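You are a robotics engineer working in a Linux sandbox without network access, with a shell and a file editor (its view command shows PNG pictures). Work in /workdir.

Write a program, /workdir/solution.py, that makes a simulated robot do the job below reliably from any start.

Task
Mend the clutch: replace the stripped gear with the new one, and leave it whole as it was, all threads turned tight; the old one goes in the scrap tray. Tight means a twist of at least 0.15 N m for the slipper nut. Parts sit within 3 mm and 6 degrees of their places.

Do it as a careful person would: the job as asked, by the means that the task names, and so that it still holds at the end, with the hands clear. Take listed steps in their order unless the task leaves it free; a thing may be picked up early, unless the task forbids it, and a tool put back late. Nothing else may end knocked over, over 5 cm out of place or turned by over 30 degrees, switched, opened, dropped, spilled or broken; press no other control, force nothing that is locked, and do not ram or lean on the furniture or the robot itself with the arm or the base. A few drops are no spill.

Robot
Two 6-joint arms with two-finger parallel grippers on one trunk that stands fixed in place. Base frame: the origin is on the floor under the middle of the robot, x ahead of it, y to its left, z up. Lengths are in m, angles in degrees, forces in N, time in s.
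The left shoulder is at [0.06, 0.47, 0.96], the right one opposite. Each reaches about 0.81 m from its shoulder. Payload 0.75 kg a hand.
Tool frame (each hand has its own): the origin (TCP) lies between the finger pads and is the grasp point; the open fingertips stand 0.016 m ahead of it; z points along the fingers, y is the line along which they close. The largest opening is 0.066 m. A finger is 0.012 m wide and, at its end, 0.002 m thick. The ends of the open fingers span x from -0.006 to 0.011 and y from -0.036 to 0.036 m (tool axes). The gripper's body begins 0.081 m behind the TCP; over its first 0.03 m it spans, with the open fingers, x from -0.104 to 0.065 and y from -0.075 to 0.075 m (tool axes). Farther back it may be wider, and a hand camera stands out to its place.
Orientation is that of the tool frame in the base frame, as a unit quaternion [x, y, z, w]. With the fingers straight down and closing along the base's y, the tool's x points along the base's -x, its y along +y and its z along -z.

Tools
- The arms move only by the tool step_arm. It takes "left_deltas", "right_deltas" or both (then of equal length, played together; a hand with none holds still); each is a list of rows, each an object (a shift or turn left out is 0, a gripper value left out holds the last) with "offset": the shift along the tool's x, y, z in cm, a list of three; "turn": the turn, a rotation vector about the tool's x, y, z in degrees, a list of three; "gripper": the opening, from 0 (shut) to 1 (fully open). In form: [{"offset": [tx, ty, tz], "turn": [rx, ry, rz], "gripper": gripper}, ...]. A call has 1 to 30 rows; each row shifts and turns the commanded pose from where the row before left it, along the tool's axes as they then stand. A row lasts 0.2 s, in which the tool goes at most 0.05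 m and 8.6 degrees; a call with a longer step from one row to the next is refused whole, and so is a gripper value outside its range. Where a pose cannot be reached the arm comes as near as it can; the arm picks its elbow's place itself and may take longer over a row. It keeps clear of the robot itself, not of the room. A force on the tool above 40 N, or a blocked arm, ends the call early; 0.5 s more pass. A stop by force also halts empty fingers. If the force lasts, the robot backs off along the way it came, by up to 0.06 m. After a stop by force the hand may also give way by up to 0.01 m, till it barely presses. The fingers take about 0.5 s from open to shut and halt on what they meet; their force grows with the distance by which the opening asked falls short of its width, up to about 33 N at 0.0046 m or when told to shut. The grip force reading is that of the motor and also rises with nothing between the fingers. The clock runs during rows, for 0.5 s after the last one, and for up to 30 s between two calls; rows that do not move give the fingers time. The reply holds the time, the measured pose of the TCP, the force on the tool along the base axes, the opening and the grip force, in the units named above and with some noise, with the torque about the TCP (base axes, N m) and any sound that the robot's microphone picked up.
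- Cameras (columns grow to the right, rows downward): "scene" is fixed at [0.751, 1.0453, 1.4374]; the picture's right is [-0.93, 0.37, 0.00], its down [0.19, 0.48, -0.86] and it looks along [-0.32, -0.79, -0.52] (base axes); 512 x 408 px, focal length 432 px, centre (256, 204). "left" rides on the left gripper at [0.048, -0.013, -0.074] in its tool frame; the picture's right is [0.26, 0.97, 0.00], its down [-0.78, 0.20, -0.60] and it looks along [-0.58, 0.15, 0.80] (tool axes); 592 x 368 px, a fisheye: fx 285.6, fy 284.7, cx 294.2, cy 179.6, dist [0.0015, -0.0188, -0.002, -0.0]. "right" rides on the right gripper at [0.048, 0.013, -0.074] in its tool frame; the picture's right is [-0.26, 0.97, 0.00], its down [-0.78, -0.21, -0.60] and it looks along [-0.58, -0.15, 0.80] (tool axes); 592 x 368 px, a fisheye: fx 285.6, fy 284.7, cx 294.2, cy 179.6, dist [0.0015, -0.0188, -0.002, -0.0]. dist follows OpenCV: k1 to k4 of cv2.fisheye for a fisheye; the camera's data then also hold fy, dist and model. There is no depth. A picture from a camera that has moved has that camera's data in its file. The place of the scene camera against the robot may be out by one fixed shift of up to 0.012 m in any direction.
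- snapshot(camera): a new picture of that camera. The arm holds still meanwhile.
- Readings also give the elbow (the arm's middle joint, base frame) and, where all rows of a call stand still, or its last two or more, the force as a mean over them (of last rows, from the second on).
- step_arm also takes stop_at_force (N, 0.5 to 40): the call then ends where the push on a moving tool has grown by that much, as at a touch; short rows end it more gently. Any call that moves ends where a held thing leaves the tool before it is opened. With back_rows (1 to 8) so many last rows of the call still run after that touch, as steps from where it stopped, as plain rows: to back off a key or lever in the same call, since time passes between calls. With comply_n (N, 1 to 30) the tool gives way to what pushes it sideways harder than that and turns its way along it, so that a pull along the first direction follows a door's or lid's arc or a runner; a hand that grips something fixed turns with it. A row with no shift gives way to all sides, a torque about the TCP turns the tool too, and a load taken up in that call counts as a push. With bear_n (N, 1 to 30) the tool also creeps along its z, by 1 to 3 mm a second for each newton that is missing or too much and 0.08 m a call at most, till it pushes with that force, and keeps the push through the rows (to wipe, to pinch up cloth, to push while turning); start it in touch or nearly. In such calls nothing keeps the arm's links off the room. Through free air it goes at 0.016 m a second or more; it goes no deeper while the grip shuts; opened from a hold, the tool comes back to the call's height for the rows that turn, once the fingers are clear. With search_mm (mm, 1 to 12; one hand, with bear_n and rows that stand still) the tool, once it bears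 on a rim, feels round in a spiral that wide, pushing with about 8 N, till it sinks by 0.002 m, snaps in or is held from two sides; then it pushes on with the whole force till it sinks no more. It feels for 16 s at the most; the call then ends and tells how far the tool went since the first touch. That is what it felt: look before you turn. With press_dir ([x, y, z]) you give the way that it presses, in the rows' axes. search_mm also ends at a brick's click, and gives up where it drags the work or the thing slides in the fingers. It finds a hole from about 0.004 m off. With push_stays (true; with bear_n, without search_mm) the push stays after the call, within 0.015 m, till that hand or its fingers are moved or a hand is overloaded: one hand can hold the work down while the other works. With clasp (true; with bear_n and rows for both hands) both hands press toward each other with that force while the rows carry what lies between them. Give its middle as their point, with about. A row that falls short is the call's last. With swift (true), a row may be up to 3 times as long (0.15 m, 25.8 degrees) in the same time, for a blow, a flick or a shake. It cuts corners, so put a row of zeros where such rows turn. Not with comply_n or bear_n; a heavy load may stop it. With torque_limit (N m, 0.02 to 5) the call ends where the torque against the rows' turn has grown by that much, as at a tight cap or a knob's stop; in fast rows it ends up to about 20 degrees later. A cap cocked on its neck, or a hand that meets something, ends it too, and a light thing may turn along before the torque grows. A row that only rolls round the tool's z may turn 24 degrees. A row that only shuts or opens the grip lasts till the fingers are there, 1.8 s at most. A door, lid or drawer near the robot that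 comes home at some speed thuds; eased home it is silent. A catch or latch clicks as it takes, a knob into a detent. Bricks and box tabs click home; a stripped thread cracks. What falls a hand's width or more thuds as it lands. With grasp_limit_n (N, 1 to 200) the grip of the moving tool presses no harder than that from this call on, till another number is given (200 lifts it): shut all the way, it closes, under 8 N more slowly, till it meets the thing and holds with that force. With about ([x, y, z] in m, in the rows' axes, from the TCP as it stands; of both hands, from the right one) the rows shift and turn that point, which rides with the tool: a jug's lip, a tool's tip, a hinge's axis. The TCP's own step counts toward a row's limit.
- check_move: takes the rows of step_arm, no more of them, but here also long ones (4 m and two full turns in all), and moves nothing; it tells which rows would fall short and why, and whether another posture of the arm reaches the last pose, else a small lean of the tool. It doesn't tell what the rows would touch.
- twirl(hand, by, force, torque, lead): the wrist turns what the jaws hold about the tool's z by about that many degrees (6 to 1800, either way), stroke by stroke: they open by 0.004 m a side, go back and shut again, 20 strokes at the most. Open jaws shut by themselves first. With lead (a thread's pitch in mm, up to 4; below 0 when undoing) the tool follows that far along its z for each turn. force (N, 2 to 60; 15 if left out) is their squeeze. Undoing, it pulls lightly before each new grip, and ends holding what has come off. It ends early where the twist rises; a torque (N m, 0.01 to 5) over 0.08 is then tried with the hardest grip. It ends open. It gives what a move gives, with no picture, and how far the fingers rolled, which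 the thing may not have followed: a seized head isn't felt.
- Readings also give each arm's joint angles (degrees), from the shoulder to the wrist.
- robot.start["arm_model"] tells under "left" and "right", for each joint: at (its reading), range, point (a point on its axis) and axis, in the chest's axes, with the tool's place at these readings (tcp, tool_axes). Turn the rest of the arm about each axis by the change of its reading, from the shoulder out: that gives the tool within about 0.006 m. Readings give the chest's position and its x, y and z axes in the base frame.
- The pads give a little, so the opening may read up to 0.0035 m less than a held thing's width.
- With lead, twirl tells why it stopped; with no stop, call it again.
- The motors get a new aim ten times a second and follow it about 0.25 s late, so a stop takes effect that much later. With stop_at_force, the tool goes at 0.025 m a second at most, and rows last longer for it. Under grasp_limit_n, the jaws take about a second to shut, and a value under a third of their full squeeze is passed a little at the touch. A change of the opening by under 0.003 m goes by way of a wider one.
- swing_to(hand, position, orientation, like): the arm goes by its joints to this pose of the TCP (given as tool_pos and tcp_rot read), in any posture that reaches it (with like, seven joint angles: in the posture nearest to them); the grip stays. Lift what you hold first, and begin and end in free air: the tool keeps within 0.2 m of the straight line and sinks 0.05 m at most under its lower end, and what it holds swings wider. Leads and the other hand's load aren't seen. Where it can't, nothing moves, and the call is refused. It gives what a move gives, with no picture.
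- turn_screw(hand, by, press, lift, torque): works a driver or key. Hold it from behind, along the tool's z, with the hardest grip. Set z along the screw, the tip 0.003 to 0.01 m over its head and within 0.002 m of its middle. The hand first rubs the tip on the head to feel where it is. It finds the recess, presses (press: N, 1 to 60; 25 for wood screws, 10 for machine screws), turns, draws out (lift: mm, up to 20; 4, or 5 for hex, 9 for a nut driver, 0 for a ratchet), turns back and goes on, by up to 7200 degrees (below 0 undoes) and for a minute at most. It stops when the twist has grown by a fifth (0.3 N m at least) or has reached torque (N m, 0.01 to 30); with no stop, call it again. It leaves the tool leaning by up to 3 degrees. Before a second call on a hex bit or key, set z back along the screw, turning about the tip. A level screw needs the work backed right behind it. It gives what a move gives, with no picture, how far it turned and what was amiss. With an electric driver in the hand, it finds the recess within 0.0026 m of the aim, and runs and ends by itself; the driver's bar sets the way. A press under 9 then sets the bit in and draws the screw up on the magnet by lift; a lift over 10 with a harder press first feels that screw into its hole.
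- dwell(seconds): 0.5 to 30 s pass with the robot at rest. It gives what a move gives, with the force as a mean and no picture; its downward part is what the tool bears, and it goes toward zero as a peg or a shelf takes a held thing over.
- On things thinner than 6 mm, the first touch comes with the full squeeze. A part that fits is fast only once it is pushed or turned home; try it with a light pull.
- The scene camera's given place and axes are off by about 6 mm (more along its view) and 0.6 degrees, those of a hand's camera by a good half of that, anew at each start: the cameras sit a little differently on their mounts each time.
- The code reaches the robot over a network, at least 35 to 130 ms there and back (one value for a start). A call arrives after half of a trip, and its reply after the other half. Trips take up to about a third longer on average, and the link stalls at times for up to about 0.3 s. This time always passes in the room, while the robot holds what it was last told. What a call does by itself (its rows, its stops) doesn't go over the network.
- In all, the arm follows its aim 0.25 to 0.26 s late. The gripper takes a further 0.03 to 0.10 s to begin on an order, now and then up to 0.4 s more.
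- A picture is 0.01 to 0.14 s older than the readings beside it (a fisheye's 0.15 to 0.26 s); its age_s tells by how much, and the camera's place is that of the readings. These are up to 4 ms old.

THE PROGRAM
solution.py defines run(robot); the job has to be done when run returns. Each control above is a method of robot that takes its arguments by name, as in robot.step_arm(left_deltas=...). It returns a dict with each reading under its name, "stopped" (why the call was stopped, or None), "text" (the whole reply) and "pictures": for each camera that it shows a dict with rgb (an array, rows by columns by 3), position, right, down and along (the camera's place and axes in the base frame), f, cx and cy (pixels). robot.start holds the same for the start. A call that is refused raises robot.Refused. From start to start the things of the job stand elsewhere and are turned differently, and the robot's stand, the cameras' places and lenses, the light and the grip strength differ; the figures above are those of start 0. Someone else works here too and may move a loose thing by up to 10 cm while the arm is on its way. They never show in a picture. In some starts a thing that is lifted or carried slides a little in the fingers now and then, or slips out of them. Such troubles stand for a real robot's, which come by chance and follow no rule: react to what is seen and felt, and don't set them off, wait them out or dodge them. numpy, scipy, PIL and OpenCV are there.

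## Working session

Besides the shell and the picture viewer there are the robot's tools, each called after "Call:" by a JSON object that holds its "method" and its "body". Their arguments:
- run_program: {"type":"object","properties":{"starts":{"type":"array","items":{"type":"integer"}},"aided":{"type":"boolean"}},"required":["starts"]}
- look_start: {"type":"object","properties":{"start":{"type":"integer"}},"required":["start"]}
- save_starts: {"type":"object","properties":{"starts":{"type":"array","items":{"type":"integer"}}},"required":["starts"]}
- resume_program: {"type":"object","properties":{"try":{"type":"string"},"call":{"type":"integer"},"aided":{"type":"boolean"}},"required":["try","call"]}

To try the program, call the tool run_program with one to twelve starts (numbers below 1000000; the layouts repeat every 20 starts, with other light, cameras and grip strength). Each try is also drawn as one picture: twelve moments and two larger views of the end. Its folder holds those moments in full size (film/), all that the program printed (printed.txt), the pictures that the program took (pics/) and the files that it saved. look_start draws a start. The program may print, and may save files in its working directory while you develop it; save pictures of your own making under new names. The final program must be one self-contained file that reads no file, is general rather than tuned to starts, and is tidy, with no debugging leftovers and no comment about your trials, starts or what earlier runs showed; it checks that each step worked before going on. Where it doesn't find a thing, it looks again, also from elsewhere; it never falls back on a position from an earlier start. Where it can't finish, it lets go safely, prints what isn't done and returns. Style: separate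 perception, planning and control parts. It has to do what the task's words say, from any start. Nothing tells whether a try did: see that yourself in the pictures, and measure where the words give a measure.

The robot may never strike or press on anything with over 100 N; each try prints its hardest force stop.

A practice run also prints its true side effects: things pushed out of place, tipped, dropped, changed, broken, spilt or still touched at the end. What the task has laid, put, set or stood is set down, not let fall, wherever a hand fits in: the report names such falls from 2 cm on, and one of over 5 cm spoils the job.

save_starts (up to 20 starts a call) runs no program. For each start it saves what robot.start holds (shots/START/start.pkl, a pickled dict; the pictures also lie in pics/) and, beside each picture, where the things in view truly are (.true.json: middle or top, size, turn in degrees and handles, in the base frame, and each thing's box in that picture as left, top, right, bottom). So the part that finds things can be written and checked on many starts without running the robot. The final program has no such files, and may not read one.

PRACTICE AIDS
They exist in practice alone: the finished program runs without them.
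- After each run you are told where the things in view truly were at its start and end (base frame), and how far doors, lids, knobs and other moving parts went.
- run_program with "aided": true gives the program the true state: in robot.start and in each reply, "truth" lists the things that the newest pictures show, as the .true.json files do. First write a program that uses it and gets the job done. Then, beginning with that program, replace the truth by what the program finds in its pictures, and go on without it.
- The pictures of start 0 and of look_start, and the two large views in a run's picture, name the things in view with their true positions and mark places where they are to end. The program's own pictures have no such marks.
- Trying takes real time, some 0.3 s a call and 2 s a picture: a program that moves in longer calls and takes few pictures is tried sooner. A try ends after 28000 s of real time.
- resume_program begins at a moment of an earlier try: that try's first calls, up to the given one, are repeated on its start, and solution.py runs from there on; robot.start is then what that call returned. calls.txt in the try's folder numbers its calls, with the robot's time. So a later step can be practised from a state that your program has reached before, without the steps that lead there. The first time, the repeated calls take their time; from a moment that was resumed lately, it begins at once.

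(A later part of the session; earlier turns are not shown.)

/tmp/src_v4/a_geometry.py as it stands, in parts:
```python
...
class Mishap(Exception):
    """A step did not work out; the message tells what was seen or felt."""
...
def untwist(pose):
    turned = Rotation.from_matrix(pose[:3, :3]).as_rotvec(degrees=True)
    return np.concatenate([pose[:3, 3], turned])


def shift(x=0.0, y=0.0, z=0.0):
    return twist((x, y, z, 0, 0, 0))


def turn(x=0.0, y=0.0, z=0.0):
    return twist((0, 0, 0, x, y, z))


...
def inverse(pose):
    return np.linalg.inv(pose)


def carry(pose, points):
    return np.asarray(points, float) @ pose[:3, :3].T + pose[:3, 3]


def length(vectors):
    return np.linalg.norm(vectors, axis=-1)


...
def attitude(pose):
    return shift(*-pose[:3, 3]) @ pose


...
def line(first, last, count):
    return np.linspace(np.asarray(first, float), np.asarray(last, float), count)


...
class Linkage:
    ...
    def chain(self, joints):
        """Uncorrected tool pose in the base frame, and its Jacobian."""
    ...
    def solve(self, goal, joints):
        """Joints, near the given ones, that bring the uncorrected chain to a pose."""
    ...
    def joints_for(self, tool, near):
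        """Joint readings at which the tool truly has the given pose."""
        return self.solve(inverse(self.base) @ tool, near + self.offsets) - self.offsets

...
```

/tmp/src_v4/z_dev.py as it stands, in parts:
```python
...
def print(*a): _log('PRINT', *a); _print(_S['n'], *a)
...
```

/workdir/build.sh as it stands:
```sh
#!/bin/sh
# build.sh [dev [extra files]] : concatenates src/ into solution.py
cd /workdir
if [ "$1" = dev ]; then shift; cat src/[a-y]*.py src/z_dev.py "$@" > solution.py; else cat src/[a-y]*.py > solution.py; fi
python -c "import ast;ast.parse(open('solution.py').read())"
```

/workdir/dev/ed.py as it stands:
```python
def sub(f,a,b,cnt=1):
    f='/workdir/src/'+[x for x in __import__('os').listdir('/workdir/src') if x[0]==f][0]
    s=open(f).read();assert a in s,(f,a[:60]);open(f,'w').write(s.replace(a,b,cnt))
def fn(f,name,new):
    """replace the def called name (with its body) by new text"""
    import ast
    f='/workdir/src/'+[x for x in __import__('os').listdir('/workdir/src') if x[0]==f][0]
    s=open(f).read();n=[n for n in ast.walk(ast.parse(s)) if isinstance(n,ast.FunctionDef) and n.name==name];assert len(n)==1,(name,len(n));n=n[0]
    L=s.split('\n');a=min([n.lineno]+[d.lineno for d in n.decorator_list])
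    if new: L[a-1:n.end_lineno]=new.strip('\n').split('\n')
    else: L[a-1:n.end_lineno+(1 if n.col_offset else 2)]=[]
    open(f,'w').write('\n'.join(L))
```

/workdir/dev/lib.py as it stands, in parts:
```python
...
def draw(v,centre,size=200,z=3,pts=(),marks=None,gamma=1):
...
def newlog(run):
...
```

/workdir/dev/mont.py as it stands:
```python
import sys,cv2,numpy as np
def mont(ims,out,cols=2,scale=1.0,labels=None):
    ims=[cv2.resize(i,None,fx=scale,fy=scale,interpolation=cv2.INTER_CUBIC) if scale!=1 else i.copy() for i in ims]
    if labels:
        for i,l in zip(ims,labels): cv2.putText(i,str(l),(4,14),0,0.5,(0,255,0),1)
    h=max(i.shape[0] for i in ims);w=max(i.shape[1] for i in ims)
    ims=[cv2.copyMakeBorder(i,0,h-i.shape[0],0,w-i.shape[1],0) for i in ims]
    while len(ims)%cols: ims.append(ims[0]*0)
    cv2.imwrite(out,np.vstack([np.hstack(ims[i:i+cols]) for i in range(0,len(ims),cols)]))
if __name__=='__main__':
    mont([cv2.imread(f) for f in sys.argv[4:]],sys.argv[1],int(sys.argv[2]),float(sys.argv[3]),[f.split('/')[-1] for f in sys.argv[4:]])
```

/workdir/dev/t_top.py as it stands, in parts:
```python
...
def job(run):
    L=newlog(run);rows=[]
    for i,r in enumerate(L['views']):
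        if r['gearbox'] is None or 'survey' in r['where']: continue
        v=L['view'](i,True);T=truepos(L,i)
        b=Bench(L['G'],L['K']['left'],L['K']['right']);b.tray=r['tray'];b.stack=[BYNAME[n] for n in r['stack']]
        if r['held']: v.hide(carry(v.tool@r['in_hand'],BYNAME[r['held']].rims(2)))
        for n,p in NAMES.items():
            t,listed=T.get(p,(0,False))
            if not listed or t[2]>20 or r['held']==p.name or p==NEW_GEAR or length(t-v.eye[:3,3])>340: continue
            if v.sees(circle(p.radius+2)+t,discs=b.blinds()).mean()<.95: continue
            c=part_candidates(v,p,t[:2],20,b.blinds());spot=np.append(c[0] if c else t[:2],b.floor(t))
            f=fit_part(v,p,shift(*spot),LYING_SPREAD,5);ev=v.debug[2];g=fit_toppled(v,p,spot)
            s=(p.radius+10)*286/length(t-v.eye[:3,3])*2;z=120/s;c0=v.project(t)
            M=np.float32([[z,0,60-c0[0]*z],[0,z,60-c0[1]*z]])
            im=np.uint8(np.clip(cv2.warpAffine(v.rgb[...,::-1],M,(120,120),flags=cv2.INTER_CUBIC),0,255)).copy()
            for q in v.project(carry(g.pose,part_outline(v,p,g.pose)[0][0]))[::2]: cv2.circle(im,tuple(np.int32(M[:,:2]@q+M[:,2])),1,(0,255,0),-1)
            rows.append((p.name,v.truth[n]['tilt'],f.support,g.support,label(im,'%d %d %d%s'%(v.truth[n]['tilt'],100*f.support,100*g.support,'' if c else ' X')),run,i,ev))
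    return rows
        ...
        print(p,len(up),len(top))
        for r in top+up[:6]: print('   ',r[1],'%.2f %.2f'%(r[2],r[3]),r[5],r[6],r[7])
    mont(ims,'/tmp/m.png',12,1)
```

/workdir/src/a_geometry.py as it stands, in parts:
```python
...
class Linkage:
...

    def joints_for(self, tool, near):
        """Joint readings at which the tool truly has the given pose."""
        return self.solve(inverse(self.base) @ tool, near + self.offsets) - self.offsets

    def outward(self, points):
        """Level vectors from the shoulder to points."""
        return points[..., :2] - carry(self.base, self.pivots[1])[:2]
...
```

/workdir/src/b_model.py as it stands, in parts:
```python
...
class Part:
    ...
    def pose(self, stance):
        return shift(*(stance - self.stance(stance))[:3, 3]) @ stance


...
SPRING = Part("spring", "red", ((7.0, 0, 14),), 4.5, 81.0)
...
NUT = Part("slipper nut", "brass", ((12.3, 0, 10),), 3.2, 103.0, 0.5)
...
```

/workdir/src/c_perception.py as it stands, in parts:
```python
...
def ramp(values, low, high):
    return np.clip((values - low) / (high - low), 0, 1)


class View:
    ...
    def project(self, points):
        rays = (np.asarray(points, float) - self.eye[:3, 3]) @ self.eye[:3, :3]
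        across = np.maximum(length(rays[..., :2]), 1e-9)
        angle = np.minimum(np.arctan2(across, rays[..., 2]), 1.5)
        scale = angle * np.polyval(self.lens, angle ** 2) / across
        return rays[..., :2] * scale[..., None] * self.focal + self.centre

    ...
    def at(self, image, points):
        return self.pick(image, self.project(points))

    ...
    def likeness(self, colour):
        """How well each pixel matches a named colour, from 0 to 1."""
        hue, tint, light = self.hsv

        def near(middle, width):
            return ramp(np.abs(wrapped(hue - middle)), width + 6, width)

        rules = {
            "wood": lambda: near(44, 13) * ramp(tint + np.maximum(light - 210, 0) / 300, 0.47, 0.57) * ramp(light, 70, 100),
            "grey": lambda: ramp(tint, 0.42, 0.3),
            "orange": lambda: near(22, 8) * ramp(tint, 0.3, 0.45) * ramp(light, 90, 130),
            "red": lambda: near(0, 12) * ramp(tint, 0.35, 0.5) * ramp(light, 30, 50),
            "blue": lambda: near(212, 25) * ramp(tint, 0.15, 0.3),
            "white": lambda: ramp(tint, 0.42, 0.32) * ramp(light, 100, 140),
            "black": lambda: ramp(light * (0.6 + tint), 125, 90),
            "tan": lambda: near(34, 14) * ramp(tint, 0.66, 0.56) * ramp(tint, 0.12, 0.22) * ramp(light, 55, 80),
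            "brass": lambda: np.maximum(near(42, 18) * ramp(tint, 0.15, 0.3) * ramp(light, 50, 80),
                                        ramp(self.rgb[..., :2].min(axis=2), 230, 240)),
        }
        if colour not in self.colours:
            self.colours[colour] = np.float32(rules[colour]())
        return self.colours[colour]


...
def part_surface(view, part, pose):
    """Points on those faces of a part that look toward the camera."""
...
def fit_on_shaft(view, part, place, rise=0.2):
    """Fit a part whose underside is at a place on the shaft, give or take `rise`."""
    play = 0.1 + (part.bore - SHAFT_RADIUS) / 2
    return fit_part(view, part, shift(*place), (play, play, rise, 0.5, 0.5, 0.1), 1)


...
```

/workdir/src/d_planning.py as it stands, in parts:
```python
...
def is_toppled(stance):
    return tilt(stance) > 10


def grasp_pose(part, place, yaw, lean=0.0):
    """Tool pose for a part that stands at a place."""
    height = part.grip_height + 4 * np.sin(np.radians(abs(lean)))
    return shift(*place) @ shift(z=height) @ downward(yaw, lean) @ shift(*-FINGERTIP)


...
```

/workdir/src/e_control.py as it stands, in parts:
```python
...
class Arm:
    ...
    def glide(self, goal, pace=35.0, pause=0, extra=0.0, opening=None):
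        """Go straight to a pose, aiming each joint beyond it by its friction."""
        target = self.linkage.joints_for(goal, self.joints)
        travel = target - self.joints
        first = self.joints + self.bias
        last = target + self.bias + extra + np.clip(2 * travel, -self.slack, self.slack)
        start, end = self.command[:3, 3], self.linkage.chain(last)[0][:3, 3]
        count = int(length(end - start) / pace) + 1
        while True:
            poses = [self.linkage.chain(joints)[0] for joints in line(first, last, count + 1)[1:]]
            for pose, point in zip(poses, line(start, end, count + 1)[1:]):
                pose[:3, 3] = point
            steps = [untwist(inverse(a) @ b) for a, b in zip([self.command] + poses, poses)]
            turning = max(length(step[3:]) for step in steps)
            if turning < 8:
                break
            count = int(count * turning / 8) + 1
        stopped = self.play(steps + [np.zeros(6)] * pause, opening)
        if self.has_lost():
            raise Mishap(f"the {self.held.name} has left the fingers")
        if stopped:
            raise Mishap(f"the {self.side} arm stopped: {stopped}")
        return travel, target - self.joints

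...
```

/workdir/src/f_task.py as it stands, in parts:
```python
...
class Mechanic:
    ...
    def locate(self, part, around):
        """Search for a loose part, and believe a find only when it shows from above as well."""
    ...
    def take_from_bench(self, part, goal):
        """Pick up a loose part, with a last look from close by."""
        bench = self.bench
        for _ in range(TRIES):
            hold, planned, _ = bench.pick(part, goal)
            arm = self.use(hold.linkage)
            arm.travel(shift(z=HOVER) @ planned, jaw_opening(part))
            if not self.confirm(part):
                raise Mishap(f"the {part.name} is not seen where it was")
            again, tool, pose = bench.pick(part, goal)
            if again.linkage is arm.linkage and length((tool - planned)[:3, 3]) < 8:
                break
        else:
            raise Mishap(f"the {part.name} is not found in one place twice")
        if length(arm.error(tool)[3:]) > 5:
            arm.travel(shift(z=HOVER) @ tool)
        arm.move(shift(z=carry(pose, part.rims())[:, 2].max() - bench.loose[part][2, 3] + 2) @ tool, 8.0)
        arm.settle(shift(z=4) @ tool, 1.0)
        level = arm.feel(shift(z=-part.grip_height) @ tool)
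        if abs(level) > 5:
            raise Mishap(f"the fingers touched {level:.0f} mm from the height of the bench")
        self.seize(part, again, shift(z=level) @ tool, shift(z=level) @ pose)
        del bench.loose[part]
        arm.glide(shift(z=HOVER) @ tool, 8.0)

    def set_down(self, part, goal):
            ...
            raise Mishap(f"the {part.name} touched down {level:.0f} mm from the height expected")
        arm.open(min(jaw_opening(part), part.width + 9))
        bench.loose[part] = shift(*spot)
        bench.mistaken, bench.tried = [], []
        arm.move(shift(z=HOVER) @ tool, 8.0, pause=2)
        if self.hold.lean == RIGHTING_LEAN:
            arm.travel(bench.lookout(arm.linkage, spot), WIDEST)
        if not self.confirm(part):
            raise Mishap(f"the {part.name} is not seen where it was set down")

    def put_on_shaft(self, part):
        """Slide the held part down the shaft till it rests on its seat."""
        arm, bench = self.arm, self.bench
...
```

View /tmp/m.png

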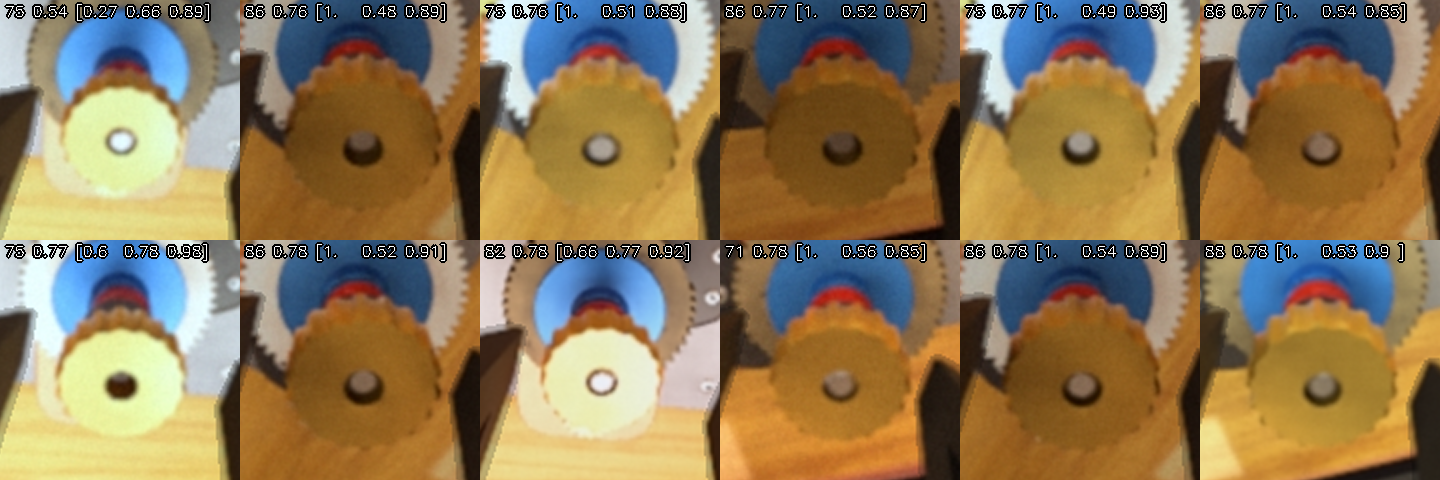

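```bash
cd /workdir && mv runs/021_start81 /tmp/run81; cat > /tmp/t.py <<'EOF'
import sys;sys.path.insert(0,'/workdir/dev')
from lib import *
lo=[];hi=[]
for run in sorted(glob.glob('runs/021_*')):
    L=newlog(run[5:]);K=L['K']['left']
    Q=np.array([c['q'] for c in L['calls'] if c['side']=='left']);lo.append(Q.min(0));hi.append(Q.max(0))
    print(run[5:],max((round(float(length(untwist(inverse(L['K'][c['side']].chain(c['q']+c['bias'])[0])@c['cmd'])[3:])),1),c['n'],c['where']) for c in L['calls']))
print(K.limits.T,L['K']['right'].limits.T,np.min(lo,0),np.max(hi,0),sep='\n')
for lean in (0,-10,-20,-30):
  for yaw in(-72,108):
    try: print(lean,yaw,K.joints_for(shift(z=135)@grasp_pose(SPRING,np.array([460,324,0]),yaw,lean),Q[100]))
    except Mishap as e: print(lean,e)
for run,n in (('021_start82',109),('021_start88',142)):
    L=newlog(run);i=[k for k,r in enumerate(L['views']) if r['n']==n][0];v=L['view'](i);G=L['views'][i+1]['gearbox'];seat=carry(G,(0,0,NUT.seat))
    for rise in(0,3,6): f=fit_on_shaft(v,NUT,seat+(0,0,rise),1.5);print(run,f.support,v.debug[2],f.pose[:3,3]-seat,[x for x in L['views'][i]['where'].split('/')])
    cv2.imwrite('/tmp/n%d.png'%n,draw(v,v.project(seat),200,2))
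mont([cv2.imread('/tmp/n109.png'),cv2.imread('/tmp/n142.png'),cv2.resize(cv2.imread('/tmp/run81/pics/642_left.png')[20:220,180:380],None,fx=2,fy=2)],'/tmp/m.png',3,1)
EOF
python /tmp/t.py
```

```text
021_start67 (2.2, 389, 'bring/set_down/feel')
021_start70 (2.7, 386, 'bring/set_down/feel')
021_start73 (2.3, 354, 'bring/set_down/feel')
021_start80 (2.0, 377, 'bring/set_down/feel')
021_start82 (2.0, 282, 'bring/set_down/feel')
021_start83 (2.9, 385, 'bring/set_down/feel')
021_start86 (2.4, 318, 'bring/set_down/feel')
021_start88 (2.0, 328, 'bring/set_down/feel')
021_start89 (2.0, 59, 'bring/set_down')
021_start92 (2.0, 354, 'bring/set_down/feel')
021_start97 (2.1, 321, 'bring/set_down/feel')
[[-175. -104.    2. -175. -105. -175.]
 [ 175.   70.  178.  175.  126.  175.]]
[[-175. -104.    2. -175. -105. -175.]
 [ 175.   70.  178.  175.  126.  175.]]
[  18.75  -22.57   29.44  -31.7    20.08 -161.32]
[ 72.47  53.33 130.69  31.7  125.94 161.07]
0 -72 [ 20.38  13.84  82.39  -0.04  83.8  -51.67]
0 108 [ 19.73  13.08  83.48   0.03  83.42 127.68]
-10 -72 [ 24.1   18.77  75.73  -7.44  92.26 -47.8 ]
-10 108 [ 15.51   8.97  89.78   8.62  75.82 121.74]
-20 -72 [ 27.32  24.25  69.06 -14.21 100.9  -45.68]
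-20 108 [ 10.99   5.79  95.87  18.68  69.35 113.69]
-30 -72 [ 30.04  30.1   62.51 -20.79 109.42 -45.13]
-30 108 [  6.38   3.71 101.65  30.31  64.63 103.52]
021_start82 0.6720072316862201 [0.43 0.81 0.88] [0.16 0.02 5.23] ['bring', 'take_from_shaft']
021_start82 0.672319158863884 [0.43 0.81 0.88] [ 0.07 -0.    5.44] ['bring', 'take_from_shaft']
021_start82 0.6721741926607964 [0.43 0.81 0.88] [-0.   -0.01  5.62] ['bring', 'take_from_shaft']
021_start88 0.5662489263112248 [0.25 0.79 0.92] [ 0.37 -0.11  5.83] ['bring', 'take_from_shaft']
021_start88 0.5660628861146925 [0.25 0.79 0.92] [ 0.29 -0.1   6.09] ['bring', 'take_from_shaft']
021_start88 0.5651153004855995 [0.25 0.78 0.92] [ 0.22 -0.12  6.23] ['bring', 'take_from_shaft']
```

```bash
cd /workdir && cat /tmp/run81/pics/642_left.json; echo; cat > /tmp/e.py <<'EOF'
import sys;sys.path.insert(0,'/workdir/dev')
from ed import *
sub('e','''        count = int(length(end - start) / pace) + 1
        while True:
            poses = [self.linkage.chain(joints)[0] for joints in line(first, last, count + 1)[1:]]
            for pose, point in zip(poses, line(start, end, count + 1)[1:]):
                pose[:3, 3] = point
            steps = [untwist(inverse(a) @ b) for a, b in zip([self.command] + poses, poses)]
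            turning = max(length(step[3:]) for step in steps)
            if turning < 8:
                break
            count = int(count * turning / 8) + 1
''','''        askew = untwist(inverse(self.linkage.chain(first)[0]) @ self.command)[3:]
        count = int(length(end - start) / pace) + 1
        for _ in range(4):
            poses = [shift(*(start + share * (end - start)))
                     @ attitude(self.linkage.chain(first + share * (last - first))[0]) @ turn(*((1 - share) * askew))
                     for share in np.linspace(0, 1, count + 1)]
            steps = [untwist(inverse(a) @ b) for a, b in zip(poses, poses[1:])]
            turning = max(length(step[3:]) for step in steps)
            if turning < 8:
                break
            count = int(count * turning / 8) + 1
''')
fn('a','joints_for','''
    def joints_for(self, tool, near):
        """Joint readings at which the tool truly has the given pose, as far as their ranges allow."""
        joints = self.solve(inverse(self.base) @ tool, near + self.offsets) - self.offsets
        return np.clip(joints, self.limits[:, 0] + 2, self.limits[:, 1] - 2)
''')
sub('c','''np.maximum(near(42, 18) * ramp(tint, 0.15, 0.3) * ramp(light, 50, 80),
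                                        ramp(self.rgb[..., :2].min(axis=2), 230, 240))''','''np.maximum(near(45, 21) * ramp(tint, 0.15, 0.3) * ramp(light, 50, 80),
                                        ramp(self.rgb[..., :2].min(axis=2), 220, 235))''')
EOF
python /tmp/e.py; python /tmp/t.py | tail -6; sed -i 's/>340: continue/>440 or length(t-v.eye[:3,3])<150 and i%4: continue/; s/for r in top+up\[:6\]/for r in top+up[:10]/' dev/t_top.py; time python dev/t_top.py '021*' '019*'
```

```text
{"position": [0.3052, 0.2771, 1.2241], "right": [-0.371, 0.9273, 0.0496], "down": [0.721, 0.254, 0.6448], "along": [0.5852, 0.275, -0.7628], "f": 285.6, "cx": 294.2, "cy": 179.6, "fy": 284.7, "dist": [0.0015, -0.0188, -0.002, -0.0], "model": "fisheye", "age_s": 0.241}
021_start82 0.7806127722378713 [0.67 0.81 0.88] [0.15 0.02 5.26] ['bring', 'take_from_shaft']
021_start82 0.7806590659188439 [0.67 0.81 0.88] [ 0.07 -0.    5.44] ['bring', 'take_from_shaft']
021_start82 0.7803012636167532 [0.67 0.81 0.88] [-0.   -0.01  5.62] ['bring', 'take_from_shaft']
021_start88 0.5845000945637928 [0.28 0.79 0.91] [ 0.35 -0.11  5.7 ] ['bring', 'take_from_shaft']
021_start88 0.5866277996541623 [0.28 0.79 0.92] [ 0.29 -0.1   6.09] ['bring', 'take_from_shaft']
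021_start88 0.5856335353402831 [0.28 0.78 0.92] [ 0.21 -0.12  6.25] ['bring', 'take_from_shaft']multiprocessing.pool.RemoteTraceback: 
"""
Traceback (most recent call last):
  File "/workdir/dev/t_top.py", line 16, in job
    f=fit_part(v,p,shift(*spot),LYING_SPREAD,5);ev=v.debug[2];g=fit_toppled(v,p,spot)
                                                                ~~~~~~~~~~~^^^^^^^^^^
TypeError: fit_toppled() missing 1 required positional argument: 'tips'
"""

The above exception was the direct cause of the following exception:

Traceback (most recent call last):
  File "/workdir/dev/t_top.py", line 24, in <module>
    R=sum(Pool(2).map(job,[r[5:] for g in sys.argv[1:] for r in sorted(glob.glob('runs/'+g))],1),[])
          ~~~~~~~~~~~^^^^^^^^^^^^^^^^^^^^^^^^^^^^^^^^^^^^^^^^^^^^^^^^^^^^^^^^^^^^^^^^^^^^^^^^^^^
TypeError: fit_toppled() missing 1 required positional argument: 'tips'

real	0m3.983s
user	0m6.353s
sys	0m0.854s
```

```bash
cd /workdir && sed -i 's/g=fit_toppled(v,p,spot)/g=fit_toppled(v,p,spot,p.topples)/; s/or p==NEW_GEAR/or p in(NEW_GEAR,OLD_GEAR,PLATE)/' dev/t_top.py; python - <<'EOF'
import sys;sys.path.insert(0,'/workdir/dev')
from lib import *
L=newlog('021_start88');K=L['K']['left']
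print(K.solve(inverse(K.base)@shift(z=255)@grasp_pose(SPRING,np.array([460,324,0]),-72,-30),L['calls'][9]['q']))
i=[k for k,r in enumerate(L['views']) if r['n']==142][0];v=L['view'](i);p=shift(*carry(L['views'][i+1]['gearbox'],(0,0,109)))
P=carry(p,part_surface(v,NUT,p))[::3];print(np.c_[v.at(v.rgb,P),np.transpose([v.at(h,P) for h in v.hsv])])
EOF
time python dev/t_top.py '021*' '019*'
```

```text
[ 30.04  40.01  21.19 -30.02 138.02 -61.17]
[[127.62  87.38  36.38  33.93   0.67 131.9 ]
 [132.25  82.88  28.12  31.42   0.78 130.88]
 [137.63  81.93  23.74  30.69   0.81 137.67]
 [218.13 237.22 164.66  75.97   0.3  237.15]
 [218.03 246.06 202.4   97.95   0.18 246.05]
 [217.22 236.79 166.66  77.26   0.3  238.15]
 [219.43 235.43 160.83  73.08   0.32 235.33]
 [219.27 239.34 167.24  76.55   0.3  239.1 ]
 [218.84 245.87 212.81 109.62   0.13 245.49]
 [218.88 241.88 177.    81.21   0.27 241.32]
 [218.81 235.05 159.05  72.94   0.32 235.4 ]]
stripped gear 0 0
new gear 0 0
pressure plate 0 0
spring 61 6
    90 0.80 0.94 019_start60 49 [0.72 0.89 0.79]
    90 0.74 0.89 019_start60 48 [0.65 0.85 0.73]
    90 0.73 0.91 019_start62 45 [0.63 0.87 0.71]
    90 0.73 0.91 019_start62 47 [0.74 0.81 0.64]
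    90 0.73 0.94 019_start62 44 [0.7  0.93 0.58]
    90 0.58 0.82 019_start62 48 [0.73 0.69 0.39]
    0 0.70 0.96 021_start88 48 [0.54 0.81 0.79]
    0 0.74 0.94 021_start67 42 [0.53 0.87 0.9 ]
    0 0.75 0.94 021_start67 35 [0.51 0.87 0.94]
    0 0.75 0.94 021_start88 35 [0.51 0.87 0.95]
    0 0.74 0.93 021_start88 53 [0.71 0.82 0.71]
    0 0.79 0.97 021_start89 41 [0.57 0.89 0.98]
    0 0.74 0.89 021_start92 37 [0.52 0.81 0.97]
    0 0.80 0.95 021_start89 43 [0.59 0.91 0.98]
    0 0.78 0.92 021_start67 41 [0.59 0.82 0.96]
    0 0.79 0.94 021_start73 41 [0.6  0.85 0.98]
spring retainer 106 4
    90 0.76 0.92 019_start60 39 [0.71 0.73 0.87]
    90 0.76 0.93 019_start62 35 [0.64 0.78 0.89]
    90 0.61 0.88 019_start62 36 [0.73 0.58 0.54]
    90 0.56 0.84 019_start60 40 [1.   0.63 0.28]
    0 0.71 0.83 021_start83 53 [0.37 0.97 0.97]
    0 0.80 0.88 021_start89 44 [0.65 0.94 0.83]
    0 0.79 0.85 021_start83 50 [0.52 0.98 0.96]
    0 0.80 0.86 021_start83 52 [0.54 0.97 0.97]
    0 0.74 0.80 021_start88 45 [0.48 0.97 0.85]
    0 0.81 0.87 021_start82 32 [0.59 0.97 0.94]
    0 0.77 0.82 021_start73 30 [0.49 0.95 0.96]
    0 0.83 0.88 021_start83 42 [0.6  0.97 0.97]
    0 0.84 0.87 021_start83 47 [0.62 0.98 0.97]
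    0 0.82 0.85 021_start88 46 [0.61 0.97 0.93]
slipper nut 119 7
    90 0.70 0.77 019_start62 26 [1.   0.57 0.59]
    90 0.72 0.85 019_start60 30 [1.   0.49 0.75]
    90 0.69 0.83 019_start60 32 [1.   0.43 0.77]
    90 0.72 0.86 019_start60 26 [1.   0.58 0.63]
    90 0.74 0.88 019_start60 28 [1.   0.58 0.69]
    90 0.73 0.89 019_start60 29 [1.   0.48 0.83]
    90 0.64 0.85 019_start60 31 [1.   0.35 0.75]
    0 0.86 0.77 021_start88 47 [1.   0.69 0.94]
    0 0.90 0.74 021_start86 32 [1.   0.75 0.97]
    0 0.87 0.69 021_start88 43 [1.   0.67 0.99]
    0 0.88 0.70 021_start86 26 [1.   0.7  0.97]
    0 0.87 0.68 021_start88 40 [1.   0.67 0.99]
    0 0.97 0.78 021_start92 40 [1.   0.92 0.99]
    0 0.89 0.70 021_start88 41 [1.   0.72 0.98]
    0 0.95 0.75 021_start88 46 [1.   0.85 0.99]
    0 0.86 0.66 021_start88 32 [1.   0.66 0.97]
    0 0.85 0.65 021_start97 49 [1.   0.62 0.98]
real	0m39.866s
user	1m11.259s
sys	0m1.625s
```

```bash
cd /workdir && cat > /tmp/e.py <<'EOF'
import sys;sys.path.insert(0,'/workdir/dev')
from ed import *
sub('c','''np.maximum(near(45, 21) * ramp(tint, 0.15, 0.3) * ramp(light, 50, 80),
                                        ramp(self.rgb[..., :2].min(axis=2), 220, 235))''','''np.maximum(near(45, 21) * ramp(tint, 0.15, 0.3) * ramp(light, 50, 80),
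                                        ramp(self.rgb[..., :2].min(axis=2), 190, 210))''')
sub('f','''                raise Mishap(f"the {part.name} is not seen where it was")
            again''','''                self.locate(part, planned[:3, 3])
                continue
            again''')
sub('f','''            raise Mishap(f"the {part.name} is not seen where it was set down")
''','''            raise Mishap(f"the {part.name} is not seen where it was set down")
        if not is_toppled(bench.loose[part]):
            self.strays.discard(part)
''')
EOF
python /tmp/e.py; python /tmp/t.py | tail -6; ./build.sh dev
```

```text
021_start82 0.8938304848297216 [1.   0.81 0.88] [0.15 0.02 5.26] ['bring', 'take_from_shaft']
021_start82 0.8937069512089516 [1.   0.81 0.88] [ 0.07 -0.    5.44] ['bring', 'take_from_shaft']
021_start82 0.8932439361604484 [1.   0.81 0.88] [-0.   -0.01  5.62] ['bring', 'take_from_shaft']
021_start88 0.8988641413023017 [1.   0.79 0.92] [ 0.37 -0.11  5.83] ['bring', 'take_from_shaft']
021_start88 0.8985688208986178 [1.   0.79 0.92] [ 0.29 -0.1   6.09] ['bring', 'take_from_shaft']
021_start88 0.8970646224741659 [1.   0.78 0.92] [ 0.22 -0.12  6.23] ['bring', 'take_from_shaft']
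```

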